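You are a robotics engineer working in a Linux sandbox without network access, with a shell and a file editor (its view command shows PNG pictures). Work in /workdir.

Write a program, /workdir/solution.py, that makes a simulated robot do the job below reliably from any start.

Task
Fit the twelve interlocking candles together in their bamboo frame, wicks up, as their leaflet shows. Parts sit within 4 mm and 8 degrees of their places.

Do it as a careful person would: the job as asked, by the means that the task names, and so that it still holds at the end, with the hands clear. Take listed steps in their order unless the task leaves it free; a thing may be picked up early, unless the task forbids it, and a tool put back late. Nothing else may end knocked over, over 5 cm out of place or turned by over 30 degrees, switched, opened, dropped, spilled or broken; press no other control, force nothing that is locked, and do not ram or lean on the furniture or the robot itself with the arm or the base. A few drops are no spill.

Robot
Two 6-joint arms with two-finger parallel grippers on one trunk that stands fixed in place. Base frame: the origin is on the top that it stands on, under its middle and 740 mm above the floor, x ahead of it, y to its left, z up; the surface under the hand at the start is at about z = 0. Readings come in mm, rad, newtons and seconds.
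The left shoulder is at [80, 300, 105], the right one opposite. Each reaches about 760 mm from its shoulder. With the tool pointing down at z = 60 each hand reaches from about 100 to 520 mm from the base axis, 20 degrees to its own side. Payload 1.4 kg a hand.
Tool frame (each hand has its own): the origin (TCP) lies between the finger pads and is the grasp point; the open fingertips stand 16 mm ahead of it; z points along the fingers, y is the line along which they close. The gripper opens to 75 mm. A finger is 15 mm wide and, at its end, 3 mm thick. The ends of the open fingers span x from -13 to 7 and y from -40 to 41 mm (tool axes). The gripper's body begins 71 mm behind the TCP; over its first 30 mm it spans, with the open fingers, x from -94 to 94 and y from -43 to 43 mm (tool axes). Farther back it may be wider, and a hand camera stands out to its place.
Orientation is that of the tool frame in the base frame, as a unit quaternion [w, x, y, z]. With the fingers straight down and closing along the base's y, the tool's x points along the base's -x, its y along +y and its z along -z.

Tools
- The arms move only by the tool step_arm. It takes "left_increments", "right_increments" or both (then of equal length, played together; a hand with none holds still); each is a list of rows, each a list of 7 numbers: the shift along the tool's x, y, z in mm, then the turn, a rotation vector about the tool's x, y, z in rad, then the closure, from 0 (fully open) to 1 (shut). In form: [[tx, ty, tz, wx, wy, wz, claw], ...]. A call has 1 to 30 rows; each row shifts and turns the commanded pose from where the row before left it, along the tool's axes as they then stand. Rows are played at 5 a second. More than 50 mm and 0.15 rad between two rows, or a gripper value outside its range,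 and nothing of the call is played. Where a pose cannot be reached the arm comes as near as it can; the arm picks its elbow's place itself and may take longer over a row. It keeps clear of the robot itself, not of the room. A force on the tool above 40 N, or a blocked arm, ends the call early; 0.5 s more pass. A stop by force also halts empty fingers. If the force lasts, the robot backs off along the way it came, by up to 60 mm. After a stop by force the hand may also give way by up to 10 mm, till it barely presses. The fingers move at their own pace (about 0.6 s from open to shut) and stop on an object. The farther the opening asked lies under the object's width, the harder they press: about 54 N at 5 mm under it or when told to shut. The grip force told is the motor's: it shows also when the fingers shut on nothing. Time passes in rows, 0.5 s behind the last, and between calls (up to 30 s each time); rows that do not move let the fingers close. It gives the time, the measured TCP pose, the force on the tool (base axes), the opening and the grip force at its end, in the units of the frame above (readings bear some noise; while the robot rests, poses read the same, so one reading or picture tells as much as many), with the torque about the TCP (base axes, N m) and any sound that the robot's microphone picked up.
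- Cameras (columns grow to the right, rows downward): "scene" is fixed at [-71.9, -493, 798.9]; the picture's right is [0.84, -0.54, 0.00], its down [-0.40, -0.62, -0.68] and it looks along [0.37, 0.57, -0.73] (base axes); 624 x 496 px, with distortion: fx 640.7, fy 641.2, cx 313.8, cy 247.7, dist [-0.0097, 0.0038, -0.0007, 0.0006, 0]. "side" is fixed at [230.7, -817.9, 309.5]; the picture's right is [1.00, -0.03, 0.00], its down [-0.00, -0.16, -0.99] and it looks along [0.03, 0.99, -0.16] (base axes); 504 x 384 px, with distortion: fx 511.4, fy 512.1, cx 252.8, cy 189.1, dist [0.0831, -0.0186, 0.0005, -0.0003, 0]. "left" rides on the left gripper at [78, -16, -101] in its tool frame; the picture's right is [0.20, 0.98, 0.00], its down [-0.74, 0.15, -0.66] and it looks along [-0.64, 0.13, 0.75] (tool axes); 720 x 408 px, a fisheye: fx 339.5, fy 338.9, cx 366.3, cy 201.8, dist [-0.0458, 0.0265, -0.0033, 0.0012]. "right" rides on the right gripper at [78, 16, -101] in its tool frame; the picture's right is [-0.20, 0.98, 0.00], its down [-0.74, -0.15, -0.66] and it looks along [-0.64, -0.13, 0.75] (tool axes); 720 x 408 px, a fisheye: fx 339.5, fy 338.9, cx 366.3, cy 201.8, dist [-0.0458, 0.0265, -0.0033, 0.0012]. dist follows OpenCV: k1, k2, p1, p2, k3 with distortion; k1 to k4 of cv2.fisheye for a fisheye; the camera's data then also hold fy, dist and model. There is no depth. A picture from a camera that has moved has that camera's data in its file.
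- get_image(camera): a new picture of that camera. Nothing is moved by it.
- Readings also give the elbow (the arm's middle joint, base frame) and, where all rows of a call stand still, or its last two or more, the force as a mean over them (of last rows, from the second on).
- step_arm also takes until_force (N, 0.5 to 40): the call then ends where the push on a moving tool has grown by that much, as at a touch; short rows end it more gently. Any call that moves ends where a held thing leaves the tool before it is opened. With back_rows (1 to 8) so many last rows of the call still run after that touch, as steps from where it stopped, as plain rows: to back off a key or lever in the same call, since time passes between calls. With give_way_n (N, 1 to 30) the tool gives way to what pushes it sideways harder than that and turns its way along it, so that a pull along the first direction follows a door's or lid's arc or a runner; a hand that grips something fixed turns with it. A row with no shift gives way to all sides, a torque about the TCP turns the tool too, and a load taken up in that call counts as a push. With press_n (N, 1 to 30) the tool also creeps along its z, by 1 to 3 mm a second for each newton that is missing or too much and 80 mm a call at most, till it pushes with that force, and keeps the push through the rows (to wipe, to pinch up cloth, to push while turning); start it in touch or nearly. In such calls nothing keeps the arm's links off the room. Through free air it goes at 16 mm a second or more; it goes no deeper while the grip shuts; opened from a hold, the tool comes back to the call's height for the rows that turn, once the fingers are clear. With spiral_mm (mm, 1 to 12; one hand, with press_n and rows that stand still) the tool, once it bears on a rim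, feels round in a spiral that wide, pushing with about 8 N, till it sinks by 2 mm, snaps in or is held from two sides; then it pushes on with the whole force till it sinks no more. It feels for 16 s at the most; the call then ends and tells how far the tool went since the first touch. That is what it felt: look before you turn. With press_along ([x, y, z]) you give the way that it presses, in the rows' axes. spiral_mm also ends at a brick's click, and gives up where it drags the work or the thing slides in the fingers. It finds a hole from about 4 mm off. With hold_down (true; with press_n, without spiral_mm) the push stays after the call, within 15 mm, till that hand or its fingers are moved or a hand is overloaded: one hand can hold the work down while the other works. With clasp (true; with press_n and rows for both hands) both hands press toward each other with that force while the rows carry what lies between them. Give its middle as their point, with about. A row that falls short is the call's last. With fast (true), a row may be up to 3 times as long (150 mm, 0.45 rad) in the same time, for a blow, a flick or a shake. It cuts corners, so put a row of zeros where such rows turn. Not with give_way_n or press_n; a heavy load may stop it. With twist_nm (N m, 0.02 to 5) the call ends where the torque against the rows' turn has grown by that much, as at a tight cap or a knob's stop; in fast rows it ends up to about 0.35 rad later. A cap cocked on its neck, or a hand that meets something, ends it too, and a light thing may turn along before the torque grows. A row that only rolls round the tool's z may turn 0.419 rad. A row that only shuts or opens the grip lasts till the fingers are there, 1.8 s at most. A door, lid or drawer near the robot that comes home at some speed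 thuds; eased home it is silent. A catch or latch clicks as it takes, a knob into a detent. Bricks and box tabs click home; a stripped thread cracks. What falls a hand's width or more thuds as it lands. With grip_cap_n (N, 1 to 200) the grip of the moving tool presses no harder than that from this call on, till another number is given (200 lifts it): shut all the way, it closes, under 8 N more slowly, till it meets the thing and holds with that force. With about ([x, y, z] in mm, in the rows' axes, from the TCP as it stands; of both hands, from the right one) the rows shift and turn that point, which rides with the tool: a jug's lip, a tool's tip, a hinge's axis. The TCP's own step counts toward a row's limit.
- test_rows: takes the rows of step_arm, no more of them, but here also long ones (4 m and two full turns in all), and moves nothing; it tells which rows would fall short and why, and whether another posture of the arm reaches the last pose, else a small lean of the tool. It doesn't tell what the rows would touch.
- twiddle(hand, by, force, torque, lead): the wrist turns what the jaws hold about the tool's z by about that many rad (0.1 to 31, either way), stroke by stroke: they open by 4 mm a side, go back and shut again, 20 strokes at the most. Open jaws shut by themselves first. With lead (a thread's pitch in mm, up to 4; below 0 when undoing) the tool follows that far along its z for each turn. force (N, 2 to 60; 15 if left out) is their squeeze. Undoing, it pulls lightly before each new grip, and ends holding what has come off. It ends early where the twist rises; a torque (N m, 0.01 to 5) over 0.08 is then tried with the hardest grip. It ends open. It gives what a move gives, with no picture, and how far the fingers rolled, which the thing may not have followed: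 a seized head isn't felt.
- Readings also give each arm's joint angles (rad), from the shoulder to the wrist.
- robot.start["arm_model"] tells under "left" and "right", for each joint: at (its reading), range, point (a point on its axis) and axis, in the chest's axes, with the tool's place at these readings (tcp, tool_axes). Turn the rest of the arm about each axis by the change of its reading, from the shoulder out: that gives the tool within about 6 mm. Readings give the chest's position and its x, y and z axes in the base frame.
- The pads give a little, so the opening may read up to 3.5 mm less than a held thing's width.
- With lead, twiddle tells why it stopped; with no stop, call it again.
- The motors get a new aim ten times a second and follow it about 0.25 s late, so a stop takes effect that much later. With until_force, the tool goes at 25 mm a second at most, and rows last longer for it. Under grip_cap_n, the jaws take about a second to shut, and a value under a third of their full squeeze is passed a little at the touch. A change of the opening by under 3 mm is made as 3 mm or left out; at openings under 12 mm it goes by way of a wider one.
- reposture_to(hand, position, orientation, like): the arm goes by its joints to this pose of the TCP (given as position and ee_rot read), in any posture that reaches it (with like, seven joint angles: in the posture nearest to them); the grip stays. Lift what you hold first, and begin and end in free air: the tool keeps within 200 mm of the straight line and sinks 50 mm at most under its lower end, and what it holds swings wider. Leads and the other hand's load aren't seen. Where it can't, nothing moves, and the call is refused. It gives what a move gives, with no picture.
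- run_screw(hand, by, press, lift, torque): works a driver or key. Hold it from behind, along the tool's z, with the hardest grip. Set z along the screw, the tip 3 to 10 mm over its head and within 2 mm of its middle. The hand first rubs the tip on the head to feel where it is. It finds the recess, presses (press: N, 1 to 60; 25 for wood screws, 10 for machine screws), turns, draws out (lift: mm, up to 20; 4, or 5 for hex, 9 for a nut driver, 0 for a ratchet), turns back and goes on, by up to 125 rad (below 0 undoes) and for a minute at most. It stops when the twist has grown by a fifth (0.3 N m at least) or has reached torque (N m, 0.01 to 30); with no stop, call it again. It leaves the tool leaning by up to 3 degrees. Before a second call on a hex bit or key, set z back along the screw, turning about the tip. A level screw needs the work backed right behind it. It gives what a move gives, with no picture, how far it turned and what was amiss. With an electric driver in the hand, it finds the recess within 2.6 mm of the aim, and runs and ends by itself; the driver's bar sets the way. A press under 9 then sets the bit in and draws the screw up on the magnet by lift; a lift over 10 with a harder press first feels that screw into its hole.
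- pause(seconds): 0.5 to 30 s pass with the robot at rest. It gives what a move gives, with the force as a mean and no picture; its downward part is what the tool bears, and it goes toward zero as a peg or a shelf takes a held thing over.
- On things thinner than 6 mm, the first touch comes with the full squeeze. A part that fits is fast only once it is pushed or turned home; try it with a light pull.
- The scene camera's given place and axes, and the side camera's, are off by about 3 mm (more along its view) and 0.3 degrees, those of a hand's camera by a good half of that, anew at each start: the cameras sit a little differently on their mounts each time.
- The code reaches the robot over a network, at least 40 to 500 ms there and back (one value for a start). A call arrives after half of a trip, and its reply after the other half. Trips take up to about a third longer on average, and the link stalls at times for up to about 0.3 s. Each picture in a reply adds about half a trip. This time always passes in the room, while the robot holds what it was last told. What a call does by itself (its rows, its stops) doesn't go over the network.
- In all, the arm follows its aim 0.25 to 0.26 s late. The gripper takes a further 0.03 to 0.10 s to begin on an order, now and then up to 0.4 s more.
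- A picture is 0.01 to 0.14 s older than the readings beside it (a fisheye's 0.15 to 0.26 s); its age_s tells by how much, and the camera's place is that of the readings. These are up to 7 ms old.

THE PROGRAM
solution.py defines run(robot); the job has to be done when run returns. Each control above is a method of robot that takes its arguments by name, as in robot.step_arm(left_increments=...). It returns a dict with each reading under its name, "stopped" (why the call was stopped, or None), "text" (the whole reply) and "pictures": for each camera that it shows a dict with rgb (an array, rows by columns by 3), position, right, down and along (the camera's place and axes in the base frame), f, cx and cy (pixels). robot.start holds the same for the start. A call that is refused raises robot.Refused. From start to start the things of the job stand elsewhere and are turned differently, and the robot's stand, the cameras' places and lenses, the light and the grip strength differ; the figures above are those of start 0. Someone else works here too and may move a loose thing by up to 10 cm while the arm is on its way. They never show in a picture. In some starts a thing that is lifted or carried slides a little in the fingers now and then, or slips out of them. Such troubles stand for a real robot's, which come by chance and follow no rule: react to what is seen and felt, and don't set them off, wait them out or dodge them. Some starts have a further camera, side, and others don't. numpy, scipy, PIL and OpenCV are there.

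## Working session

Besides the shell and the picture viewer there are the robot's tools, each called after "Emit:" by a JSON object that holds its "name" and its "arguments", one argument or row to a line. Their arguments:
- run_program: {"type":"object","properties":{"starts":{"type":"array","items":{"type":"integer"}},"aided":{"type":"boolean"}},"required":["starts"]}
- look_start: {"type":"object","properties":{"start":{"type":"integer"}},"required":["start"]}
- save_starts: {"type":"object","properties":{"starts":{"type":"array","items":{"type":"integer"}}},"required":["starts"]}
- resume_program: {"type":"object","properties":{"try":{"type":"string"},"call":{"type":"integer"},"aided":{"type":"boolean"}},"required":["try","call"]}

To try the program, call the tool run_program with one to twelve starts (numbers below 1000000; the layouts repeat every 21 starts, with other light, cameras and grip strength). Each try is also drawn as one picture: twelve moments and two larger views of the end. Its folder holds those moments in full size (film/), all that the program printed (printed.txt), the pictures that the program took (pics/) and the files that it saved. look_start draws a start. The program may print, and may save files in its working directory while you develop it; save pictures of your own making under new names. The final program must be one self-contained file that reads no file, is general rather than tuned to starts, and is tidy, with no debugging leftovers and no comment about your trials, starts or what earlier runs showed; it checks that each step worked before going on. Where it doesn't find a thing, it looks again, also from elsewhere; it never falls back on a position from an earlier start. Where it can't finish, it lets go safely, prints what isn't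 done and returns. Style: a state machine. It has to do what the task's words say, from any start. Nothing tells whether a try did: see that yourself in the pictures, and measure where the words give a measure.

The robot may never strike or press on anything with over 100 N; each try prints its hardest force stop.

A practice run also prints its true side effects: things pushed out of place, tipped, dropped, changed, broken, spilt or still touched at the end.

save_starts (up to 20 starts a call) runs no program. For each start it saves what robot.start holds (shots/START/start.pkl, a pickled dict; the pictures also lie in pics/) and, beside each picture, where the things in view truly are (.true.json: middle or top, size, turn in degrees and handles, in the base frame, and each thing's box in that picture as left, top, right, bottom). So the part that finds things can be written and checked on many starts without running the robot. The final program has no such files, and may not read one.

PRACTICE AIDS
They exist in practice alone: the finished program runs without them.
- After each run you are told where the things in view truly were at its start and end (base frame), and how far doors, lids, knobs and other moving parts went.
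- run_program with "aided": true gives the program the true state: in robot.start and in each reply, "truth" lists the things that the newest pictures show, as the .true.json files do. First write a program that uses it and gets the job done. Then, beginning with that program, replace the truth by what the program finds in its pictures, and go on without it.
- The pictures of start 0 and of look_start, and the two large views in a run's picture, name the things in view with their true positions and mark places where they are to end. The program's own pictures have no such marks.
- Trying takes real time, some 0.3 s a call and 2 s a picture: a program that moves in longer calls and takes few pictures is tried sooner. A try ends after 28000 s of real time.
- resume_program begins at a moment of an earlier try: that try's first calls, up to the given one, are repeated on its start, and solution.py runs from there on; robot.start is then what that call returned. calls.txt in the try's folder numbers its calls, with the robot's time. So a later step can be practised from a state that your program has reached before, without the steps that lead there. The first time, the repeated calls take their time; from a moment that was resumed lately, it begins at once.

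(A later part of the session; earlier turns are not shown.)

```bash
cd /workdir && cat src/a_head.py src/b_parts.py src/c_view.py
```

```text
"""Fits twelve interlocking candles into their bamboo frame, in the leaflet's order.

Lengths are in mm and angles in rad. A pose is a 4 x 4 matrix. The joints' readings are only
good to some degrees, so every fine move is steered by fitting the known outlines of the
frame and the candles to the pictures of the hand cameras.
"""
import collections
import contextlib
import copy
import functools
import itertools
import math

import cv2
import numpy as np
from scipy import ndimage
from scipy.linalg import block_diag

DEG = math.pi / 180
UP = np.array([0.0, 0.0, 1.0])


# ---------------------------------------------------------------- poses

def rotation(vector):
    return cv2.Rodrigues(np.asarray(vector, float))[0]


def rotation_vector(matrix):
    skew = np.array([matrix[2, 1] - matrix[1, 2], matrix[0, 2] - matrix[2, 0], matrix[1, 0] - matrix[0, 1]]) / 2
    sine, cosine = np.linalg.norm(skew), (np.trace(matrix) - 1) / 2
    if cosine < -0.99:
        return cv2.Rodrigues(np.ascontiguousarray(matrix))[0].ravel()
    return skew * (math.atan2(sine, cosine) / sine if sine > 1e-9 else 1.0)


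def pose(position=(0, 0, 0), axes=None):
    result = np.eye(4)
    result[:3, 3] = position
    if axes is not None:
        u, _, vt = np.linalg.svd(axes)
        result[:3, :3] = u @ vt
    return result


def turn(axis, angle):
    result = np.eye(4)
    result[:3, :3] = rotation(np.eye(3)["xyz".index(axis)] * angle)
    return result


def flat_pose(x, y, yaw, z=0.0):
    return pose((x, y, z)) @ turn("z", yaw)


def inverse(p):
    result = np.eye(4)
    result[:3, :3] = p[:3, :3].T
    result[:3, 3] = -p[:3, :3].T @ p[:3, 3]
    return result


def apply(p, points):
    return np.asarray(points, float) @ p[:3, :3].T + p[:3, 3]


def nudged(p, step):
    """The pose shifted by step[:3] and turned about its own origin by step[3:], both in base axes."""
    result = p.copy()
    result[:3, :3] = rotation(step[3:]) @ p[:3, :3]
    result[:3, 3] += step[:3]
    return result


def difference(to, start):
    """The step that nudges start onto to."""
    return np.r_[to[:3, 3] - start[:3, 3], rotation_vector(to[:3, :3] @ start[:3, :3].T)]


def raised(p, height):
    return pose((0, 0, height)) @ p


def yaw_of(p):
    return math.atan2(p[1, 0] - p[0, 1], p[0, 0] + p[1, 1])


def tilt_of(p):
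    return math.acos(np.clip(p[2, 2], -1, 1))


def wrap(angle):
    return (angle + math.pi) % (2 * math.pi) - math.pi


def unit(vectors):
    return vectors / (np.linalg.norm(vectors, axis=-1, keepdims=True) + 1e-12)


# ---------------------------------------------------------------- the parts

PITCH, HALF, HEIGHT = 36.0, 17.43, 33.6
KNOB_AT, KNOB_RADIUS, KNOB_NECK = 23.57, 4.32, 3.0
SOCKET_AT, SOCKET_RADIUS, SOCKET_MOUTH = 12.42, 5.42, 4.1
FRAME_OUTER, FRAME_INNER, FRAME_HEIGHT, FRAME_FLOOR = (84.2, 66.3), (72.62, 54.56), 25.5, 14.0

# The leaflet's picture from above, row by row, which is also the order of its steps. The sides are
# right, up, left, down: a knob (+1), a socket (-1) or flat (0), and its place along x or y.
CANDLES = {
    "yellow": ((+1, -1.8), (0, 0.0), (0, 0.0), (+1, 0.0)),
    "white": ((+1, -1.8), (0, 0.0), (-1, -1.8), (-1, -1.8)),
    "grey": ((-1, 1.8), (0, 0.0), (-1, -1.8), (+1, 1.8)),
    "purple": ((0, 0.0), (0, 0.0), (+1, 1.8), (+1, 1.8)),
    "teal": ((-1, 0.0), (-1, 0.0), (0, 0.0), (-1, 1.8)),
    "pink": ((-1, 1.8), (+1, -1.8), (+1, 0.0), (+1, 1.8)),
    "green": ((+1, -1.8), (-1, 1.8), (+1, 1.8), (+1, -1.8)),
    "orange": ((0, 0.0), (-1, 1.8), (-1, -1.8), (-1, 0.0)),
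    "blue": ((+1, -1.8), (+1, 1.8), (0, 0.0), (0, 0.0)),
    "brown": ((-1, 1.8), (-1, 1.8), (-1, -1.8), (0, 0.0)),
    "red": ((+1, 0.0), (-1, -1.8), (+1, 1.8), (0, 0.0)),
    "black": ((0, 0.0), (+1, 0.0), (-1, 0.0), (0, 0.0)),
}
ORDER = list(CANDLES)


def slot(name):
    """A candle's place in the frame's own axes."""
    row, column = divmod(ORDER.index(name), 4)
    return pose(((column - 1.5) * PITCH, (1 - row) * PITCH, FRAME_FLOOR))


def about_middle(p, turned):
    """A candle's pose after it is turned about its middle, in its own axes."""
    return p @ pose(HEIGHT / 2 * UP) @ turned @ pose(-HEIGHT / 2 * UP)


# The turns that take a block onto itself, and turns that with these come within some degrees of every other.
BLOCK_TURNS = [face @ turn("z", quarter * math.pi / 2) for quarter in range(4) for face in
               [*(turn("x", side * math.pi / 2) for side in range(4)), turn("y", math.pi / 2), turn("y", -math.pi / 2)]]
BLOCK_TUMBLES = [pose(axes=rotation(np.array([x, y, 0]) * DEG)) @ turn("z", spin * DEG)
                 for x in range(-44, 45, 11) for y in range(-44, 45, 11) if math.hypot(x, y) < 48 for spin in range(0, 90, 10)]


def line_points(a, b, spacing):
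    """Points along a straight edge, kept off its ends, and the edge's direction at each."""
    a, b = np.array(a, float), np.array(b, float)
    length = np.linalg.norm(b - a)
    margin = min(0.9, length / 2) / length
    share = np.linspace(margin, 1 - margin, max(1, int(length / spacing)))
    return a + share[:, None] * (b - a), np.tile((b - a) / length, (len(share), 1))


class Shape:
    """A solid in its own axes: points on its edges, and a test of what lies inside it."""

    def __init__(self, edges):
        self.points, self.tangents = (np.vstack(part) for part in zip(*edges))
        self.top = self.points[self.points[:, 2] > self.points[:, 2].max() - 0.01]

    def edge_points(self, eye):
        return self.points, self.tangents

    def hides(self, eye, points):
        """Which points lie behind this solid, seen from the eye (all in its own axes)."""
        rays = eye - points
        length = np.linalg.norm(rays, axis=1)
        rays = rays / length[:, None]
        with np.errstate(divide="ignore", invalid="ignore"):
            first, second = (self.box[0] - points) / rays, (self.box[1] - points) / rays
        enter = np.maximum(np.nanmax(np.minimum(first, second), axis=1), 0.0)
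        leave = np.minimum(np.nanmin(np.maximum(first, second), axis=1), length)
        near = np.flatnonzero(leave > enter)
        hidden = np.zeros(len(points), bool)
        if len(near):
            along = enter[near, None] + (leave - enter)[near, None] * np.linspace(0, 1, self.probes)
            hidden[near] = (self.distance(points[near, None] + along[..., None] * rays[near, None]) < -0.15).any(axis=1)
        return hidden


class CandleShape(Shape):
    probes, radius = 24, 34.0

    def __init__(self, sides):
        self.sides, self.knobs = sides, []
        flat, outline = [], []
        for index, (kind, offset) in enumerate(sides):
            axes = rotation(UP * index * math.pi / 2)[:2, :2]
            along = offset if index in (0, 3) else -offset
            corners = [(HALF, -HALF), (HALF, HALF)]
            if kind:
                at, radius, neck = (KNOB_AT, KNOB_RADIUS, KNOB_NECK) if kind > 0 else (SOCKET_AT, SOCKET_RADIUS, SOCKET_MOUTH)
                span = math.pi - math.asin(neck / radius)
                angle = np.linspace(-span, span, 19)
                arc = np.c_[at + kind * radius * np.cos(angle), along + radius * np.sin(angle)]
                flat.append((arc[1:-1] @ axes.T, np.c_[-kind * np.sin(angle), np.cos(angle)][1:-1] @ axes.T))
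                corners[1:1] = [(HALF, along - neck), (HALF, along + neck)]
                outline.append(np.vstack([corners[:2], arc, corners[2:3]]) @ axes.T)
                if kind > 0:
                    self.knobs.append(axes @ (at, along))
            else:
                outline.append(np.array(corners[:1]) @ axes.T)
            flat += [line_points(axes @ a, axes @ b, 1.5) for a, b in zip(corners[::2], corners[1::2])]
        self.outline = np.vstack(outline)
        self.rim, self.rim_tangents = (np.vstack(part) for part in zip(*flat))
        edges = [(np.c_[self.rim, np.full(len(self.rim), z)], np.c_[self.rim_tangents, np.zeros(len(self.rim))])
                 for z in (HEIGHT, 0.0)]
        edges += [line_points((x, y, 0), (x, y, HEIGHT), 2.5) for x in (-HALF, HALF) for y in (-HALF, HALF)]
        super().__init__(edges)
        self.box = np.array([np.r_[self.outline.min(axis=0), 0.0], np.r_[self.outline.max(axis=0), HEIGHT]])
        face = np.array([(x, y, HEIGHT) for x in (-14, -9, -4, 4, 9, 14) for y in (-14, -9, -4, 4, 9, 14)])
        self.swatches = np.vstack([apply(about_middle(np.eye(4), turned), face + UP * (HALF - HEIGHT / 2) * (abs(turned[2, 2]) < 0.5))
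                                   for turned in BLOCK_TURNS[:6]])
        self.swatch_normals = np.repeat([turned[:3, 2] for turned in BLOCK_TURNS[:6]], len(face), axis=0)
        inside = np.zeros((801, 801), np.uint8)
        cv2.fillPoly(inside, [np.round((self.outline + 40) * 160).astype(np.int32)], 1, shift=4)
        self.field = np.float32((ndimage.distance_transform_edt(1 - inside) - ndimage.distance_transform_edt(inside)) / 10 + 0.05)
        self.rests = [self.grounded(turned) for turned in (np.eye(4), turn("x", math.pi), *self.side_rests())]

    def side_rests(self):
        """The turns that lay the candle down on a side, or on a knob and a corner, with its wick toward +x."""
        hull = cv2.convexHull(np.float32(self.outline))[:, 0]
        for a, b in zip(hull, np.roll(hull, -1, axis=0)):
            if np.linalg.norm(b - a) > 8:
                x, y = a - (a @ unit(b - a)) * unit(b - a)
                yield turn("y", math.pi / 2) @ turn("z", -math.atan2(y, x))

    def grounded(self, turned):
        """The pose, turned like this, in which the candle touches the table with its middle over the origin."""
        x, y, _ = apply(turned, HEIGHT / 2 * UP)
        return pose((-x, -y, -apply(turned, self.points)[:, 2].min())) @ turned

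    def edge_points(self, eye):
        """The fixed edges, and the lines along which the eye's rays graze the knobs."""
        edges = [(self.points, self.tangents)]
        for centre in self.knobs:
            way = eye[:2] - centre
            if np.linalg.norm(way) > 2 * KNOB_RADIUS:
                for sign in (-1, 1):
                    angle = math.atan2(way[1], way[0]) + sign * math.acos(KNOB_RADIUS / np.linalg.norm(way))
                    out = np.array([math.cos(angle), math.sin(angle)])
                    if out @ unit(centre) > -0.55:
                        x, y = centre + KNOB_RADIUS * out
                        edges.append(line_points((x, y, 0), (x, y, HEIGHT), 2.5))
        return tuple(np.vstack(part) for part in zip(*edges))

    def distance(self, points):
        """Roughly how far the points lie outside the candle; below zero inside."""
        flat = np.clip(points[..., :2], -40, 40)
        cell = np.round((flat + 40) * 10).astype(int)
        beside = self.field[cell[..., 1], cell[..., 0]] + np.linalg.norm(points[..., :2] - flat, axis=-1)
        return np.maximum(beside, np.abs(points[..., 2] - HEIGHT / 2) - HEIGHT / 2)


class FrameShape(Shape):
    probes, radius = 40, 109.0

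    def __init__(self):
        edges = []
        for (x, y), low in ((FRAME_OUTER, 0.0), (FRAME_INNER, FRAME_FLOOR)):
            corners = [(x, -y), (x, y), (-x, y), (-x, -y)]
            for a, b in zip(corners, corners[1:] + corners[:1]):
                edges += [line_points((*a, z), (*b, z), 2.2) for z in (FRAME_HEIGHT, low)]
                edges.append(line_points((*a, low), (*a, FRAME_HEIGHT), 3.0))
        super().__init__(edges)
        self.box = np.array([(-FRAME_OUTER[0], -FRAME_OUTER[1], 0.0), (*FRAME_OUTER, FRAME_HEIGHT)])
        self.swatches = np.array([(x, y, FRAME_HEIGHT) for x in np.linspace(-78, 78, 12) for y in (-60, 60)])
        self.swatch_normals = np.tile(UP, (len(self.swatches), 1))

    def distance(self, points):
        flat, z = np.abs(points[..., :2]), points[..., 2]
        outside = np.maximum((flat - FRAME_OUTER).max(axis=-1), np.abs(z - FRAME_HEIGHT / 2) - FRAME_HEIGHT / 2)
        return np.maximum(outside, np.minimum((FRAME_INNER - flat).min(axis=-1), z - FRAME_FLOOR))


# A finger's cross-sections in the tool's axes: z, the x of its back edge, and its thickness.
FINGER_FRONT, FINGER_TIP = 6.7, 15.6
FINGER = ((FINGER_TIP, -5.0, 2.7), (-11.5, -28.0, 7.5), (-32.0, -48.0, 16.0), (-52.7, -94.0, 24.7), (-70.0, -94.0, 24.7))


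class FingersShape(Shape):
    """Both fingers at one opening, as far as their outline shows in the hand's own camera."""
    radius = 0.0

    def __init__(self, opening):
        edges = []
        for sign in (-1, 1):
            outer = [(FINGER_FRONT, sign * (opening / 2 + thickness), z) for z, _, thickness in FINGER[:4]]
            pad = [(x, sign * opening / 2, z) for z, x, _ in FINGER[:2]]
            lines = [*zip(outer, outer[1:]), pad, (pad[0], (FINGER_FRONT, *pad[0][1:]))]
            edges += [line_points(a, b, 1.5) for a, b in lines]
        super().__init__(edges)
        self.box = np.zeros((2, 3))


class Body:
    """A part, and where it is believed to be in the base frame (None while it is not found).

    told_from is the distance from which it was last told from the other parts and from its other turns.
    A tumbled candle may lie in any way; the others stand upright."""

    def __init__(self, name, shape, where=None):
        self.name, self.shape, self.pose = name, shape, where
        self.told_from, self.tumbled = math.inf, False

    def at(self, where):
        return Body(self.name, self.shape, where)

    def middle(self):
        return apply(self.pose, (0, 0, self.shape.box[1, 2] / 2))

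    def distance(self, points):
        return self.shape.distance(apply(inverse(self.pose), points))

    def hides(self, eye, points):
        """Which points lie behind this body, seen from the eye."""
        way, rays = self.middle() - eye, unit(points - eye)
        if not len(points) or np.linalg.norm(way - (rays @ way)[:, None] * rays, axis=1).min() > self.shape.radius:
            return np.zeros(len(points), bool)
        into = inverse(self.pose)
        return self.shape.hides(apply(into, eye), apply(into, points))


# ---------------------------------------------------------------- pictures and edge fits

TINT_AXES = np.array([[1 / 3, 1, -0.5], [1 / 3, -1, -0.5], [1 / 3, 0, 1]], np.float32)
CELL = 4.0
TABLE_XS, TABLE_YS = np.arange(-60.0, 760, CELL), np.arange(-520.0, 600, CELL)


def level_grid(xs, ys, z):
    return np.stack(np.broadcast_arrays(np.asarray(xs, float)[:, None], np.asarray(ys, float), z), -1)


def sample(image, pixels):
    """The image's values at these pixels (an array of any shape by 2)."""
    flat = pixels.reshape(-1, 2).astype(np.float32)
    count = len(flat)
    flat = np.vstack([flat, np.zeros((-count % 512 or 512, 2), np.float32)]).reshape(-1, 512, 2)
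    values = cv2.remap(image, flat, None, cv2.INTER_LINEAR, borderMode=cv2.BORDER_REPLICATE)
    return values.reshape(-1, *image.shape[2:])[:count].reshape(pixels.shape[:-1] + image.shape[2:])


class View:
    """One picture with its camera."""

    def __init__(self, picture):
        self.image = picture["rgb"].astype(np.float32)
        self.pose = pose(picture["position"], np.array([picture["right"], picture["down"], picture["along"]], float).T)
        self.focal = np.array([picture["f"], picture.get("fy", picture["f"])], float)
        self.centre = np.array([picture["cx"], picture["cy"]], float)
        self.fisheye = picture.get("model") == "fisheye"
        self.dist = np.array(picture.get("dist", [0.0] * 5), float)
        self.plan_key = self.plan = None
        self.usable = np.zeros(self.image.shape[:2], np.uint8)
        self.usable[3:-3, 3:-3] = 1
        if self.fisheye:
            rows, columns = np.indices(self.usable.shape)
            self.usable[np.hypot(columns - self.centre[0], rows - self.centre[1]) > 1.02 * self.focal[0]] = 0

    @property
    def eye(self):
        return self.pose[:3, 3]

    def shrunk(self, scale):
        """The same view with the picture's size scaled down by this factor."""
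        small, scale = copy.copy(self), min(scale, 1.0)
        vars(small).pop("response", None)
        small.image = cv2.resize(self.image, None, fx=scale, fy=scale, interpolation=cv2.INTER_AREA)
        small.usable = cv2.resize(self.usable, small.image.shape[1::-1], interpolation=cv2.INTER_NEAREST)
        small.focal, small.centre = self.focal * scale, (self.centre + 0.5) * scale - 0.5
        return small

    def pixels_of(self, local):
        """Pixels of points given in the camera's own axes."""
        x, y, z = local[..., 0], local[..., 1], local[..., 2]
        k = self.dist
        if self.fisheye:
            radius = np.hypot(x, y) + 1e-9
            angle = np.minimum(np.arctan2(radius, z), 1.5)
            a2 = angle * angle
            gain = angle * (1 + a2 * (k[0] + a2 * (k[1] + a2 * (k[2] + a2 * k[3])))) / radius
            return np.stack([x * gain, y * gain], -1) * self.focal + self.centre
        z = np.maximum(z, 0.5 * np.hypot(x, y) + 1e-9)
        x, y = x / z, y / z
        r2 = x * x + y * y
        gain = 1 + r2 * (k[0] + r2 * (k[1] + r2 * k[4]))
        return np.stack([x * gain + 2 * k[2] * x * y + k[3] * (r2 + 2 * x * x),
                         y * gain + 2 * k[3] * x * y + k[2] * (r2 + 2 * y * y)], -1) * self.focal + self.centre

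    def project(self, points):
        return self.pixels_of((points - self.eye) @ self.pose[:3, :3])

    def rays(self, pixels):
        matrix = np.array([[self.focal[0], 0, self.centre[0]], [0, self.focal[1], self.centre[1]], [0, 0, 1]])
        undistort = cv2.fisheye.undistortPoints if self.fisheye else cv2.undistortPoints
        flat = undistort(np.asarray(pixels, float).reshape(-1, 1, 2), matrix, self.dist).reshape(-1, 2)
        return unit(np.c_[flat, np.ones(len(flat))] @ self.pose[:3, :3].T)

    def on_level(self, pixels, z):
        """Where the pixels' rays meet the level plane at this height."""
        rays = self.rays(pixels)
        return self.eye + rays * ((z - self.eye[2]) / np.minimum(rays[:, 2:], -1e-3))

    def mask_gripper(self, opening):
        """Leaves out what the hand's own gripper covers. The camera's pose has to be in the tool's axes."""
        pieces = [[(x, y, z) for x in np.linspace(-94, FINGER_FRONT, 5) for y in np.linspace(-1, 1, 9) * (opening / 2 + 25)
                   for z in (-66, -90)]]
        for sign in (-1, 1):
            rings = [[(x, sign * (opening / 2 + y), z) for x in (back, FINGER_FRONT) for y in (0, thickness)]
                     for z, back, thickness in FINGER]
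            pieces += [a + b for a, b in zip(rings, rings[1:])]
        covered = np.zeros_like(self.usable)
        for piece in pieces:
            cv2.fillConvexPoly(covered, cv2.convexHull(self.project(np.array(piece)).astype(np.int32)), 1)
        self.usable[cv2.dilate(covered, np.ones((9, 9), np.uint8)) > 0] = 0

    def shows(self, pixels):
        """Which pixels lie in the picture, clear of the camera's own gripper."""
        column = np.clip(np.round(pixels[..., 0]), 0, self.usable.shape[1] - 1).astype(int)
        row = np.clip(np.round(pixels[..., 1]), 0, self.usable.shape[0] - 1).astype(int)
        return self.usable[row, column] > 0

    def tint(self):
        """Each pixel's colour against the table's: brightness, red over green, blue over both (all as logarithms)."""
        tint = np.log(cv2.GaussianBlur(self.image, (0, 0), 1.2) + 10) @ TINT_AXES
        pixels = self.project(level_grid(np.arange(80, 500, 6), np.arange(-120, 420, 6), 0.0))
        seen = sample(tint, pixels)[self.shows(pixels)]
        table = np.array([5.0, -0.07, -0.14], np.float32)
        for width in (0.1, 0.07, 0.05, 0.04, 0.04):
            weight = np.exp(-0.5 * (((seen - table) / (0.45, width, 1.5 * width)) ** 2).sum(axis=1))
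            table = (weight @ seen + table) / (weight.sum() + 1)
        return tint - table.astype(np.float32)

    def from_above(self, level):
        """The tints over the table's cells at this height, and which of the cells show well."""
        key = (level, self.pose.tobytes())
        if self.plan_key != key:
            pixels = self.project(level_grid(TABLE_XS, TABLE_YS, level))
            near = np.hypot(TABLE_XS[:, None] - self.eye[0], TABLE_YS - self.eye[1]) < 60 + 1.5 * self.eye[2]
            self.plan_key, self.plan = key, (sample(self.tint, pixels), self.shows(pixels) & near)
        return self.plan

    def response(self):
        """For each of eight directions, how well each pixel passes for an edge across it: about -0.3 to 0.7."""
        soft = cv2.GaussianBlur(self.image, (0, 0), 1.3)
        across, down = cv2.Sobel(soft, -1, 1, 0) / 8, cv2.Sobel(soft, -1, 0, 1) / 8
        xx, xy, yy = (np.einsum("rck,rck->rc", a, b) for a, b in ((across, across), (across, down), (down, down)))
        maps = []
        for angle in np.arange(8) * math.pi / 8:
            c, s = math.cos(angle), math.sin(angle)
            power = np.maximum(c * c * xx + 2 * c * s * xy + s * s * yy, 0)
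            size = np.sqrt(power)
            maps.append((size / (size + 5) * (power / (xx + yy + 1e-6)) ** 2 - 0.25) * self.usable)
        return np.array(maps, np.float16)


def visible_edges(view, body, others):
    """The body's edge points (own axes) that the view shows, with their tangents."""
    points, tangents = body.shape.edge_points(apply(inverse(body.pose), view.eye))
    world = apply(body.pose, points)
    ahead = unit(world - view.eye)
    keep = view.shows(view.project(world)) & (np.linalg.norm(np.cross(ahead, tangents @ body.pose[:3, :3].T), axis=1) > 0.25)
    for other in [body] + [b for b in others if b is not body]:
        keep[keep] = ~other.hides(view.eye, world[keep])
    return points[keep], tangents[keep]


def image_edges(view, body, points, tangents):
    """Pixels of edge points, the edge's normal there, and how far a shift of the point moves it along that normal."""
    world = apply(body.pose, points)
    pixels = view.project(world)
    slopes = (view.project(world[:, None] + 0.05 * np.eye(3)) - pixels[:, None]) / 0.05
    along = unit(np.einsum("nk,nkd->nd", tangents @ body.pose[:3, :3].T, slopes))
    normals = np.c_[along[:, 1], -along[:, 0]]
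    return world, pixels, normals, np.einsum("nkd,nd->nk", slopes, normals)


def find_edges(view, pixels, normals, reach):
    """Looks along each normal for the likeliest colour step. Gives its offset in pixels and its strength, 0 to 1."""
    steps = np.arange(-reach - 3, reach + 3.01, 0.5)
    sideways = np.c_[-normals[:, 1], normals[:, 0]]
    line = pixels[:, None] + steps[:, None] * normals[:, None]
    profile = sum(sample(view.image, line + shift * sideways[:, None]) for shift in (-1.0, 0.0, 1.0)) / 3
    slope = np.linalg.norm(ndimage.gaussian_filter1d(profile, 1.3, axis=1, order=1), axis=2) * 2
    before, middle, after = slope[:, :-2], slope[:, 1:-1], slope[:, 2:]
    offsets = steps[1:-1] + 0.25 * (before - after) / np.minimum(before - 2 * middle + after, -1e-6)
    strength = middle ** 2 / (middle ** 2 + 6.0 ** 2)
    peak = (middle >= before) & (middle > after) & (np.abs(offsets) <= reach)
    merit = np.where(peak, strength * middle ** 0.25 * np.exp(-0.5 * np.minimum((offsets / (0.6 * reach)) ** 2, 50)), 0.0)
    best = merit.argmax(axis=1)[:, None]
    pick = lambda values: np.take_along_axis(values, best, axis=1)[:, 0]
    found = pick(merit) > 0
    return np.where(found, pick(offsets), 0.0), np.where(found, pick(strength), 0.0)


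def spread(shift, tilt, yaw=None, rise=None):
    """The covariance of a pose that may be off by so much: along x, y, z and about x, y, z."""
    return np.diag([shift, shift, shift if rise is None else rise, tilt, tilt, tilt if yaw is None else yaw]) ** 2


def standing(shift, yaw):
    return spread(shift, 0.0, yaw, 0.0)


FIXED = np.zeros((6, 6))
FINE, MIDDLING, WIDE = (3, 2, 2, 1.5, 1.5), (5, 4, 3, 2, 1.5), (12, 12, 8, 8, 6, 4, 3, 2, 1.5, 1.5)


class Fit:
    """Moves bodies and the camera until the bodies' edges lie on the picture's.

    The priors are the poses expected of the bodies and, last, of the camera, and the covariance is theirs.
    Afterwards support[name] is the share of a body's visible edge points that lie on an edge and count[name]
    their number; pull and stiffness tell what the picture adds to the priors.
    """

    def __init__(self, view, bodies, covariance, priors=None, others=(), reaches=FINE):
        self.view, self.bodies = view, bodies
        movers = bodies + [view]
        priors = priors or [mover.pose for mover in movers]
        identity = np.eye(len(covariance))
        for index, reach in enumerate(reaches):
            if index in (0, len(reaches) - 2):
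                edges = [visible_edges(view, body, bodies + list(others)) for body in bodies]
            jacobian, offsets, strength, owner = self.measure(edges, reach)
            to_priors = np.concatenate([difference(prior, mover.pose) for prior, mover in zip(priors, movers)])
            misfit = offsets
            for cut in (1.5 * reach, reach, 0.6 * reach):
                weighted = jacobian.T * (strength * np.maximum(1 - (misfit / cut) ** 2, 0) ** 2 / (0.4 * reach) ** 2)
                normal = weighted @ jacobian
                step = np.linalg.solve(identity + covariance @ normal, to_priors + covariance @ (weighted @ offsets))
                misfit = offsets - jacobian @ step
            for mover, part in zip(movers, step.reshape(-1, 6)):
                mover.pose = nudged(mover.pose, part)
        self.pull = weighted @ misfit
        self.stiffness = np.linalg.solve(identity + normal @ covariance, normal)
        on_edge = (np.abs(misfit) < 0.7) * np.minimum(2 * strength, 1)
        self.count = {body.name: int((owner == i).sum()) for i, body in enumerate(bodies)}
        self.support = {body.name: float(on_edge[owner == i].sum() / max(self.count[body.name], 1)) for i, body in enumerate(bodies)}

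    def measure(self, edges, reach):
        view, parts = self.view, []
        for index, (body, (points, tangents)) in enumerate(zip(self.bodies, edges)):
            world, pixels, normals, slopes = image_edges(view, body, points, tangents)
            jacobian = np.zeros((len(points), 6 * len(self.bodies) + 6))
            jacobian[:, 6 * index:6 * index + 6] = np.c_[slopes, np.cross(world - body.pose[:3, 3], slopes)]
            jacobian[:, -6:] = -np.c_[slopes, np.cross(world - view.eye, slopes)]
            parts.append((jacobian, pixels, normals, np.full(len(points), index)))
        jacobian, pixels, normals, owner = (np.concatenate(part) for part in zip(*parts))
        if not len(owner):
            return jacobian, np.zeros(0), np.zeros(0), owner
        return (jacobian, *find_edges(view, pixels, normals, reach), owner)
```

```bash
cd /workdir && cat src/e_find.py src/f_map.py
```

```text
# ---------------------------------------------------------------- finding parts in a picture

# Each part's colour against the table's, as View.tint tells it.
COLOURS = {
    "yellow": (-0.2, 0.27, -0.78), "white": (0.22, 0.08, 0.03), "grey": (-0.38, 0.01, 0.15), "purple": (-0.15, 0.28, 0.22),
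    "teal": (-0.25, -0.44, 0.37), "pink": (0.0, 0.36, -0.02), "green": (-0.5, -0.07, -0.33), "orange": (-0.3, 0.53, -0.66),
    "blue": (-0.35, -0.16, 0.56), "brown": (-0.64, 0.32, -0.26), "red": (-0.55, 0.75, -0.32), "black": (-0.92, 0.08, 0.08),
    "frame": (-0.33, 0.31, -0.46),
}
SHADE = np.array([-1.0, 0.05, -0.2], np.float32)
BLOCK = CandleShape([(0, 0.0)] * 4)
LYING_MIDDLE = 20.0


class Match(collections.namedtuple("Match", "body support count")):
    """A body fitted to a picture, the share of its visible edge points that lie on an edge there, and their number."""

    @property
    def evidence(self):
        return self.count * (self.support - 0.45)


NO_MATCH = Match(None, 0.0, 1000)


def best_match(matches):
    return max([NO_MATCH, *matches], key=lambda match: match.evidence)


def likeness(tint, name, shade=0.0):
    """How well these colours pass for the part's, 0 to 1. They may be darker by the shade, and glare pales them."""
    colour = np.array(COLOURS[name], np.float32)
    off, depth = tint - colour, np.linalg.norm(colour[1:])
    off = off - np.clip(-off[..., :1], 0.0, shade) * SHADE * (1, *[min(1.0, 1.1 + colour[0])] * 2)
    along = off[..., 1:] @ colour[1:] / depth
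    across = (off[..., 1] * colour[2] - off[..., 2] * colour[1]) / depth
    return np.exp(-0.5 * ((off[..., 0] / 0.33) ** 2 + (along / (0.03 + 0.26 * depth)) ** 2 + (across / (0.04 + 0.09 * depth)) ** 2))


def is_table(tint):
    return (np.abs(tint[..., 0] + 0.15) < 0.65) & (np.abs(tint[..., 1] + 0.015) < 0.06) & (np.abs(tint[..., 2] + 0.02) < 0.14)


def in_sight(view, points, bodies):
    """Which points the view shows, with none of the bodies in front of them."""
    keep = view.shows(view.project(points))
    for body in bodies:
        keep[keep] = ~body.hides(view.eye, points[keep])
    return keep


def colour_match(view, body, others=()):
    """How well what shows of the body's upper faces has its colour, 0 to 1; undecided if too little of them shows."""
    points = apply(body.pose, body.shape.swatches[body.shape.swatch_normals @ body.pose[2, :3] > 0.55])
    points = points[in_sight(view, points, [body, *others])]
    if len(points) < 5:
        return 0.11
    return float(np.percentile(likeness(sample(view.tint, view.project(points)), body.name, 0.6), 65))


def shows_whole(view, body, others=()):
    """Whether enough of the body shows to tell it from others, and its turn: of a candle, the whole top."""
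    return in_sight(view, apply(body.pose, body.shape.top), others).mean() > (0.5 if body.name == "frame" else 0.94)


def slide(view, body, radius, others=(), plane=np.eye(3)[:2]):
    """How well the body's edges match the picture at best when it is shifted in a plane within the radius, and the body there."""
    points, tangents = visible_edges(view, body, others)
    if len(points) < 30:
        return 0.0, None
    stride = 1.7 * np.linalg.norm(body.middle() - view.eye) / view.focal[0]
    span = np.arange(-round(radius / stride), round(radius / stride) + 1) * stride
    shifts = level_grid(span, span, 0.0).reshape(-1, 3)[:, :2] @ plane
    shifts = shifts[np.linalg.norm(shifts, axis=1) <= radius + stride / 2]
    rows, columns = view.usable.shape
    thin = 1 + len(points) // 200
    world, pixels, normals, _ = image_edges(view, body, points[::thin], tangents[::thin])
    slopes = view.project(world[:, None] + np.eye(3)) - pixels[:, None]
    moved = (pixels[:, None] + 0.5 + shifts @ slopes).astype(np.int32)
    direction = np.round(np.arctan2(normals[:, 1], normals[:, 0]) * 8 / math.pi).astype(np.int32) % 8
    cells = (direction[:, None] * rows + np.clip(moved[..., 1], 0, rows - 1)) * columns + np.clip(moved[..., 0], 0, columns - 1)
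    scores = thin * view.response.ravel()[cells].sum(axis=0, dtype=np.float32)
    return scores.max(), body.at(pose(shifts[scores.argmax()]) @ body.pose)


def search(view, body, yaws, radius, others=()):
    """The body turned by one of the yaws and shifted within the radius, so that its edges match the picture best."""
    slides = [slide(view, body.at(nudged(body.pose, (0, 0, 0, 0, 0, yaw))), radius, others) for yaw in yaws]
    return max([(0.0, None), *slides], key=lambda option: option[0])[1]


def fitted(view, body, covariance, others=(), prior=None, reaches=MIDDLING):
    """The match of the body alone, from near where it is."""
    found = body.at(body.pose)
    fit = Fit(view, [found], block_diag(covariance, FIXED), [body.pose if prior is None else prior, view.pose], others, reaches)
    return Match(found, fit.support[body.name], fit.count[body.name])


def confirm(view, body, others=(), loose=1.0, least=0.1):
    """The match of a body that rests near where it is, if it has at least so much of its colour."""
    match = body and fitted(view, body, spread(4.0, 1.5 * DEG * loose, 5 * DEG, 4.0 * loose), others)
    return match if match and colour_match(view, match.body, others) > least else NO_MATCH


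def track(view, body, others=(), loose=1.0):
    """The match of the body near its expected pose."""
    best = NO_MATCH
    for radius in (0.0, 9.0 * min(loose, 2.0)):
        start = search(view, body, np.array([-5, 0, 5]) * DEG, radius, others) if radius else body
        match = confirm(view, start, others, loose, 0.003)
        if match.support > max(best.support + 0.03, 0.7 - 0.15 * min(match.count / 150, 1)) and match.count >= 60:
            best = match
        if best.support > 0.8:
            break
    return best


def colour_spots(view, name, apart=True):
    """Places where the picture has a big enough patch of the part's colour, best first; if apart, with table round it."""
    size, level = (21, FRAME_HEIGHT) if name == "frame" else (7, HEIGHT)
    tint, shown = view.from_above(level)
    like = likeness(tint, name) * shown
    share = cv2.blur(like, (size, size))
    merit = np.where(share > 0.22, 2 + share - cv2.blur(like, (3 * size, 3 * size)), 0.0)
    if apart:
        bare = cv2.blur(np.float32(is_table(tint) & shown), (3 * size + 2, 3 * size + 2))
        merit = np.where(bare > 0.18, merit + 0.5 * bare * (merit > 0), 0.0)
    spots = []
    while len(spots) < 3 and merit.max() > 0:
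        i, j = np.unravel_index(merit.argmax(), merit.shape)
        spots.append(np.array([TABLE_XS[i], TABLE_YS[j], level]))
        merit[np.hypot(TABLE_XS[:, None] - TABLE_XS[i], TABLE_YS - TABLE_YS[j]) < 6 * size] = 0
    return spots


def best_turn(view, body, others=(), loose=1.0):
    """The best match among the body's quarter turns on the spot."""
    angles, radius = ([0], 8.0) if body.name == "frame" else ([0, 90, 180, 270], 3.0)
    matches = [confirm(view, search(view, body, (angle + np.array([-4, 0, 4])) * DEG, radius, others), others, loose) for angle in angles]
    return best_match(match for match in matches if match.count >= 100)


def detect(view, body, spot, others=(), loose=1.0):
    """The match of the body standing upright near the spot, turned in any way."""
    yaws, radius = (np.arange(0, 180, 4), 55.0) if body.name == "frame" else (np.arange(0, 360, 7.5), 18.0)
    rough = search(view, body.at(flat_pose(*spot[:2], 0.0)), yaws * DEG, radius, others)
    return best_turn(view, rough, others, loose) if rough else NO_MATCH


def wick_sign(view, candle, height, others):
    """+1 if something small stands out at this height on the candle's axis, -1 if not, 0 if that place doesn't show."""
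    centre = apply(candle.pose, [height * UP])
    if not in_sight(view, centre + level_grid((-2, 2), (-2, 2), 0.0).reshape(-1, 3), [candle, *others]).all():
        return 0.0
    pixels = level_grid(*[np.arange(-6, 6.1, 0.5)] * 2, 0.0)[..., :2] * view.focal / np.linalg.norm(centre - view.eye)
    patch = np.log(sample(view.image, view.project(centre) + pixels).mean(axis=-1) + 10).astype(np.float32)
    specks = [np.abs(cv2.morphologyEx(patch, kind, np.ones((7, 7)))) for kind in (cv2.MORPH_TOPHAT, cv2.MORPH_BLACKHAT)]
    return float(np.clip(np.max(specks, axis=0)[7:18, 7:18].max() / 0.06 - 2, -1, 1))


def guess_tumbled(view, candle, middle, others):
    """Likely poses of a candle that lies in any way, with its middle near this one: resting on something level, or leaning."""
    small = view.shrunk(np.linalg.norm(middle - view.eye) / view.focal[0])
    near = [other for other in others if other.distance(middle) < 70]
    rests = [candle.at(flat_pose(*middle[:2], yaw, middle[2] - LYING_MIDDLE) @ rest)
             for rest in candle.shape.rests for yaw in np.arange(0, 360, 10) * DEG]
    blocks = [Body(candle.name, BLOCK, about_middle(pose(middle - HEIGHT / 2 * UP), turned)) for turned in BLOCK_TUMBLES]
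    for starts in (rests, blocks):
        slides = sorted((slide(small, start, 24.0, near) for start in starts), key=lambda option: -option[0])
        roughs = (rough for _, rough in slides[:60] if rough and colour_match(view, rough, near) > 0.05 and is_free(rough, near, 9))
        matches = [fitted(view, rough, spread(6.0, 6 * DEG), near, reaches=WIDE) for rough in itertools.islice(roughs, 10)]
        yield from (match.body.pose for match in sorted(matches, key=lambda match: -match.evidence)[:2])


def is_free(candle, others, depth):
    """Whether the candle reaches less than this deep into the table and into the other bodies."""
    points = apply(candle.pose, candle.shape.points[::3])
    return points[:, 2].min() > -depth and all(other.distance(points).min() > -depth for other in others)


def weigh(views, candle, others):
    """How much speaks for the candle's pose in these views together, and its match in each of them."""
    merit, matches = 0.0, [fitted(view, candle, spread(2.0, 3 * DEG), others) for view in views]
    for view, match in zip(views, matches):
        wick = wick_sign(view, match.body, HEIGHT + 2.5, others) - wick_sign(view, match.body, -2.5, others)
        merit += match.evidence + 8 * wick + 20 * colour_match(view, match.body, others)
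    return merit, matches


def best_tumble(views, candle, guesses, others):
    """Weighs the likeliest guesses in all 24 ways in which the candle can fill their block. Gives the best one's matches."""
    likely = sorted(guesses, key=lambda where: -weigh(views, candle.at(where), others)[0])[:3]
    options = [candle.at(about_middle(where, turned)) for where in likely for turned in BLOCK_TURNS]
    weighed = [weigh(views, option, others) for option in options if is_free(option, others, 6)]
    return max(weighed, key=lambda option: option[0], default=(0.0, []))[1]


def grain_side(view, frame):
    """Above zero if the dark streak in the frame's floor lies on the side of its +y, below zero if on the other."""
    floor = apply(frame.pose, level_grid(np.arange(-55, 56), (-26, -17, -9, 9, 17, 26), FRAME_FLOOR))
    pixels = view.project(floor)
    tint = sample(view.tint, pixels)
    rows = (view.shows(pixels) & (likeness(tint, "frame") > 0.1)).all(axis=1)
    return float((tint[rows, :, 0] @ (-1, 2, -1, 1, -2, 1)).sum() / np.linalg.norm(frame.middle() - view.eye))


def find_held(view, candle, tool, hold):
    """The pose in the tool's axes of the candle between the fingers, which may have slid from this hold; or None."""
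    axes, hold = block_diag(tool[:3, :3], tool[:3, :3]), between_pads(hold)
    covariance = axes @ np.diag([1.2, 0.3, 1.2, 0.25 * DEG, 0.7 * DEG, 0.25 * DEG]) ** 2 @ axes.T
    matches = [fitted(view, candle.at(tool @ hold), covariance)]
    for swing in np.arange(-24, 25, 3) * DEG if matches[0].support < 0.72 else ():
        rough = slide(view, candle.at(tool @ pose(10 * UP) @ turn("y", swing) @ pose(-10 * UP) @ hold), 12.0, plane=tool[:3, 0:3:2].T)[1]
        matches += [fitted(view, rough, covariance)] if rough else []
    best = best_match(matches)
    if matches[0].support > 0.5 and best.evidence < matches[0].evidence + 8:
        return inverse(tool) @ matches[0].body.pose
    return inverse(tool) @ best.body.pose if best.support > 0.62 else None


def between_pads(hold):
    """The nearest pose, in the tool's axes, that a candle can have when the pads press on two of its sides."""
    across = np.abs(hold[1, :3]).argmax()
    axes = hold[:3, :3].copy()
    axes[1, :] = axes[:, across] = 0.0
    axes[1, across] = np.sign(hold[1, across])
    result = pose(hold[:3, 3], axes)
    result[1, 3] -= apply(result, (0, 0, HEIGHT / 2))[1]
    return result


# ---------------------------------------------------------------- the map of the parts

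PLANAR = [0, 1, 5]


def fit_floor(view, body):
    """The error that is left in a fitted pose however many edges it has, since edges are never seen quite true."""
    way = body.middle() - view.eye
    pixel, size = np.linalg.norm(way) / view.focal[0], body.shape.box[1, 1] - body.shape.box[0, 1]
    depth = 0.3 * pixel / size * way
    return block_diag(np.outer(depth, depth) + (0.2 * pixel) ** 2 * np.eye(3), (0.3 * pixel / size) ** 2 * np.eye(3))


class Map:
    """Where the parts stand and what the arms' readings miss, in one Kalman filter."""

    def __init__(self, arms):
        self.arms = arms
        self.frame = Body("frame", FrameShape())
        self.candles = {name: Body(name, CandleShape(sides)) for name, sides in CANDLES.items()}
        self.bodies = [*self.candles.values(), self.frame]
        self.placed = []
        size = len(Arm.ERROR_SPREAD)
        self.rows = {arm: np.arange(size) + i * size for i, arm in enumerate(arms)}
        self.rows.update({body: np.arange(3) + len(arms) * size + 3 * i for i, body in enumerate(self.bodies)})
        self.covariance = np.diag(np.r_[np.tile(Arm.ERROR_SPREAD, len(arms)), np.ones(3 * len(self.bodies))] ** 2)
        self.pin_down()

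    def pin_down(self):
        """Rules out that the arms and the parts all shift or turn as one, which no picture can tell."""
        drifts = np.zeros((len(self.covariance), 3))
        for arm in self.arms:
            x, y, _ = arm.linkage.base
            drifts[self.rows[arm][[0, 6, 7]]] = [(0, 0, arm.linkage.signs[0]), (1, 0, -y), (0, 1, x)]
        self.covariance -= drifts @ np.linalg.pinv(drifts.T @ np.linalg.solve(self.covariance, drifts)) @ drifts.T

    def known(self):
        return [body for body in self.bodies if body.pose is not None]

    def others(self, body):
        return [other for other in self.known() if other is not body]

    def inside(self):
        return [self.candles[name] for name in self.placed]

    def put(self, body, where, shift=60.0, yaw=20 * DEG):
        """Starts the body's estimate afresh."""
        body.pose, rows = where, self.rows[body]
        self.covariance[rows, :] = self.covariance[:, rows] = 0.0
        self.covariance[rows, rows] = np.array([shift, shift, yaw]) ** 2

    def attach(self, candle, where, shift, yaw):
        """Starts the estimate of a candle in the frame afresh: apart from these errors, it is as sure as the frame's."""
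        self.put(candle, where, shift, yaw)
        x, y = where[:2, 3] - self.frame.pose[:2, 3]
        link = np.eye(len(self.covariance))
        link[np.ix_(self.rows[candle], self.rows[self.frame])] = [(1, 0, -y), (0, 1, x), (0, 0, 1)]
        self.covariance = link @ self.covariance @ link.T

    def loosen(self, bodies, shift, yaw):
        """Allows for these bodies having moved as one."""
        effect = np.zeros((len(self.covariance), 3))
        for body in bodies:
            x, y = body.pose[:2, 3] - bodies[0].pose[:2, 3]
            effect[self.rows[body]] = np.array([(1, 0, -y), (0, 1, x), (0, 0, 1)]) * (shift, shift, yaw)
        self.covariance += effect @ effect.T

    def doubt(self, arm, measured):
        """How unsure the height and the tilt of the arm's camera are: about 1 once the arm is well known."""
        slopes = arm.error_slopes(measured + arm.errors[:6])
        variance = np.diag(slopes @ self.covariance[np.ix_(self.rows[arm], self.rows[arm])] @ slopes.T)
        return float(np.clip(math.sqrt(max(variance[2] / 16, variance[3:5].max() / (1.5 * DEG) ** 2)), 1.0, 4.0))

    def absorb(self, arm, measured, view, carried=()):
        """Finds the parts in a picture that the arm took at these joint readings, and learns from them.

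        What it carries is given in the tool's axes. Gives the names of the parts that were seen.
        Afterwards the view holds its camera's fitted pose."""
        view.pose = arm.tool(measured + arm.errors[:6]) @ arm.lens
        loose, seen = self.doubt(arm, measured), {}
        in_hand = [body.name for body in carried]
        for group in (self.candles.values(), [self.frame]):
            hiding = [body.at(view.pose @ inverse(arm.lens) @ body.pose) for body in carried]
            for body in group:
                if body.name not in in_hand:
                    others = [seen.get(other, other) for other in self.others(body)] + hiding
                    found = self.locate(view, body, others, loose)
                    if found:
                        seen[body] = found
            if seen:
                self.notice_moves(view, seen, loose)
                fit, slopes = self.fit(arm, measured, view, seen, hiding)
        if seen:
            self.update(fit, slopes)
            arm.play = arm.linkage.solve(inverse(arm.foot()) @ view.pose @ inverse(arm.lens)) - measured - arm.errors[:6]
        return [body.name for body in seen]

    def locate(self, view, body, others, loose):
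        """The body as the view shows it: near its place on the map, or else wherever its colour is."""
        unsettled = body.name not in self.placed and not body.tumbled
        if body.pose is not None and np.linalg.norm(body.middle() - view.eye) < 480:
            match = track(view, body, others, loose)
            if match.body and (not unsettled or body is self.frame or not shows_whole(view, match.body, others)
                               or np.linalg.norm(body.middle() - view.eye) > 0.8 * body.told_from):
                return match.body
            if match.body:
                turned = best_turn(view, match.body, others, loose)
                match = turned if turned.evidence > match.evidence + 2 else match
                if not self.has_rival(view, match, 6.0, others, loose):
                    return self.adopt(view, body, match.body, loose)
                body.pose = None
        for spot in colour_spots(view, body.name) if unsettled else ():
            clear = [other for other in others if np.linalg.norm(other.middle()[:2] - spot[:2]) > 25 or other.name == "frame"]
            match = detect(view, body, spot, clear, loose)
            if (match.support > (0.66 if body is self.frame else 0.72) and shows_whole(view, match.body, clear)
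                    and not self.has_rival(view, match, 0.0, clear, loose)):
                return self.adopt(view, body, match.body, loose)
        return None

    def has_rival(self, view, match, lead, others, loose):
        """Whether another loose candle explains what was found better, by more than the lead."""
        merit = match.evidence + 20 * colour_match(view, match.body) + lead
        for rival in self.candles.values() if match.body.name != "frame" else ():
            colour = colour_match(view, rival.at(match.body.pose))
            if rival.name not in [match.body.name, *self.placed] and colour > 0.1:
                if best_turn(view, rival.at(match.body.pose), others, loose).evidence + 20 * colour > merit:
                    return True
        return False

    def adopt(self, view, body, found, loose):
        """Takes a body that was found afresh onto the map, unless it is there already."""
        middle = view.on_level(view.project(found.middle()), body.shape.box[1, 2] / 2)[0]
        where = flat_pose(*middle[:2], yaw_of(found.pose))
        body.told_from = np.linalg.norm(middle - view.eye)
        if body.pose is not None:
            if body is self.frame and abs(wrap(yaw_of(where) - yaw_of(body.pose))) > math.pi / 2:
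                where, found.pose = where @ turn("z", math.pi), found.pose @ turn("z", math.pi)
            step = difference(where, body.pose)
            if np.linalg.norm(step[:3]) < 12 * loose ** 2 and np.linalg.norm(step[3:]) < 8 * DEG:
                return found
        self.put(body, where)
        for candle in self.inside() if body is self.frame else ():
            self.attach(candle, self.seat(candle), 1.5, 2 * DEG)
        return found

    def guesses(self, view, candle):
        """Likely poses of a candle that may lie in any way on the table, in the frame, or on the candles in it."""
        for spot in colour_spots(view, candle.name, apart=False)[:2]:
            for level in (0.0, FRAME_FLOOR, FRAME_FLOOR + HEIGHT):
                middle = view.on_level(view.project(spot), level + LYING_MIDDLE)[0]
                under = self.inside() if level > FRAME_FLOOR else [self.frame]
                if not level or any(body.distance(np.r_[middle[:2], level - 1]) < 20 for body in under):
                    yield from guess_tumbled(view, candle, middle, self.others(candle))

    def adopt_tumbled(self, views, candle, guesses):
        """Takes the candle onto the map at the best of the guesses, if two of the views bear it out."""
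        others = self.others(candle)
        good = [(view, match) for view, match in zip(views, best_tumble(views, candle, guesses, others))
                if match.support > 0.68 and match.count >= 100 and colour_match(view, match.body, others) > 0.12]
        if len(good) < 2:
            return
        view, (found, _, _) = max(good, key=lambda pair: pair[1].evidence)
        rest = min(candle.shape.rests, key=lambda rest: tilt_of(found.pose @ inverse(rest)))
        turned, level = found.pose @ inverse(rest), candle.at(rest).middle()[2]
        on_table = tilt_of(turned) < 7 * DEG and abs(found.middle()[2] - level) < 6
        middle = view.on_level(view.project(found.middle()), level)[0]
        self.put(candle, flat_pose(*middle[:2], yaw_of(turned)) @ rest if on_table else found.pose, 5.0, 4 * DEG)
        candle.tumbled = not (on_table and rest is candle.shape.rests[0])

    def notice_moves(self, view, seen, loose):
        """Allows for the bodies that stand off their places on the map, more than the others do, having been moved."""
        steps = {body: view.on_level(view.project(found.middle()), body.middle()[2])[0] - body.middle() for body, found in seen.items()}
        common, allowed = (np.median(list(steps.values()), axis=0), 2.0) if len(seen) > 2 else (0.0, 5.0)
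        for body, step in steps.items():
            limit = loose * (allowed + 0.01 * np.linalg.norm(body.middle() - view.eye))
            if np.linalg.norm(step - common) > limit or abs(difference(seen[body].pose, body.pose)[5]) > 5 * DEG * loose:
                self.loosen([body] + (self.inside() if body is self.frame else []), 10.0, 8 * DEG)

    def fit(self, arm, measured, view, seen, hiding):
        """Fits the camera and the seen bodies together, starting from their single fits."""
        angles = measured + arm.errors[:6]
        slopes = np.zeros((6 * len(seen) + 6, len(self.covariance)))
        for i, body in enumerate(seen):
            slopes[6 * i + np.array(PLANAR), self.rows[body]] = 1.0
        slopes[-6:, self.rows[arm]] = arm.error_slopes(angles)
        play = slopes[-6:, self.rows[arm][:6]] * Arm.PLAY_SPREAD
        covariance = slopes @ self.covariance @ slopes.T + block_diag(
            *(fit_floor(view, found) for found in seen.values()), play @ play.T + spread(0.4, 0.05 * DEG))
        priors = [body.pose for body in seen] + [arm.tool(angles) @ arm.lens]
        hiding = hiding + [body for body in self.known() if body not in seen]
        return Fit(view, list(seen.values()), covariance, priors, hiding), slopes

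    def update(self, fit, slopes):
        reach = self.covariance @ slopes.T
        step = reach @ fit.pull
        self.covariance -= reach @ fit.stiffness @ reach.T
        self.covariance = (self.covariance + self.covariance.T) / 2
        for arm in self.arms:
            arm.errors = arm.errors + step[self.rows[arm]]
            self.covariance[self.rows[arm], self.rows[arm]] += (0.02 * Arm.ERROR_SPREAD) ** 2
        for body in self.known():
            x, y, yaw = step[self.rows[body]]
            body.pose = nudged(body.pose, (x, y, 0, 0, 0, yaw))

    def allow_for_jostling(self):
        """Allows for the frame, and each candle in it, having been shifted a little."""
        if self.frame.pose is not None:
            self.loosen([self.frame] + self.inside(), 1.0, 0.5 * DEG)
        for candle in self.inside():
            self.loosen([candle], 0.7, 1.0 * DEG)

    def seat(self, candle, inward=0.0):
        """The candle's place in the frame, moved by so much away from any wall beside it."""
        place = slot(candle.name)
        beside_wall = np.abs(place[:2, 3]) + PITCH > FRAME_INNER
        return self.frame.pose @ pose(np.r_[-inward * np.sign(place[:2, 3]) * beside_wall, 0.0]) @ place

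    def entry(self, candle):
        """The pose, close to the candle's place, in which it passes between its neighbours with the most room."""
        place = self.seat(candle)
        near = [other for other in self.inside() if np.linalg.norm(self.seat(other)[:3, 3] - place[:3, 3]) < 1.6 * PITCH]
        if not near:
            return self.seat(candle, 1.0)
        place[:2, 3] += np.mean([(other.pose - self.seat(other))[:2, 3] for other in near], axis=0)
        shifts = level_grid(*[np.arange(-2.1, 2.2, 0.15)] * 2, 0.0).reshape(-1, 3)
        options = []
        for yaw in np.arange(-3, 3.1, 0.5) * DEG:
            rim = apply(place @ turn("z", yaw), np.c_[candle.shape.outline, np.full(len(candle.shape.outline), 8.0)])
            room = np.min([other.distance(rim + shifts[:, None]).min(axis=1) for other in near], axis=0)
            merit = np.minimum(room, 1.1) - 0.1 * (shifts ** 2).sum(axis=1) - 0.1 * (HALF * yaw) ** 2
            options.append((merit.max(), pose(shifts[merit.argmax()]) @ place @ turn("z", yaw)))
        return max(options, key=lambda option: option[0])[1]

    def admit(self, view, candle, where):
        """Counts the candle as placed, on the frame's floor along the line on which the view shows it."""
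        top = view.on_level(view.project(apply(where, HEIGHT * UP)), FRAME_FLOOR + HEIGHT)[0]
        self.attach(candle, flat_pose(*top[:2], yaw_of(where), FRAME_FLOOR), 0.4, 0.5 * DEG)
        self.placed.append(candle.name)
        candle.tumbled = False

    def sighting(self, view, candle):
        """The pose in which the view shows the candle upright in or over its place in the frame, or None."""
        best, others = NO_MATCH, self.others(candle)
        for height in (0, 4, 8, 12):
            start = raised(self.seat(candle), height)
            rough = search(view, candle.at(start), np.array([-2, 0, 2]) * DEG, 3.0, others)
            match = fitted(view, rough, spread(1.5, 2 * DEG, rise=3.0), others, start) if rough else NO_MATCH
            if match.support > max(best.support + 0.03, 0.63) and match.count >= 80 and colour_match(view, match.body, others) > 0.15:
                best = match
        return best.body and best.body.pose
```

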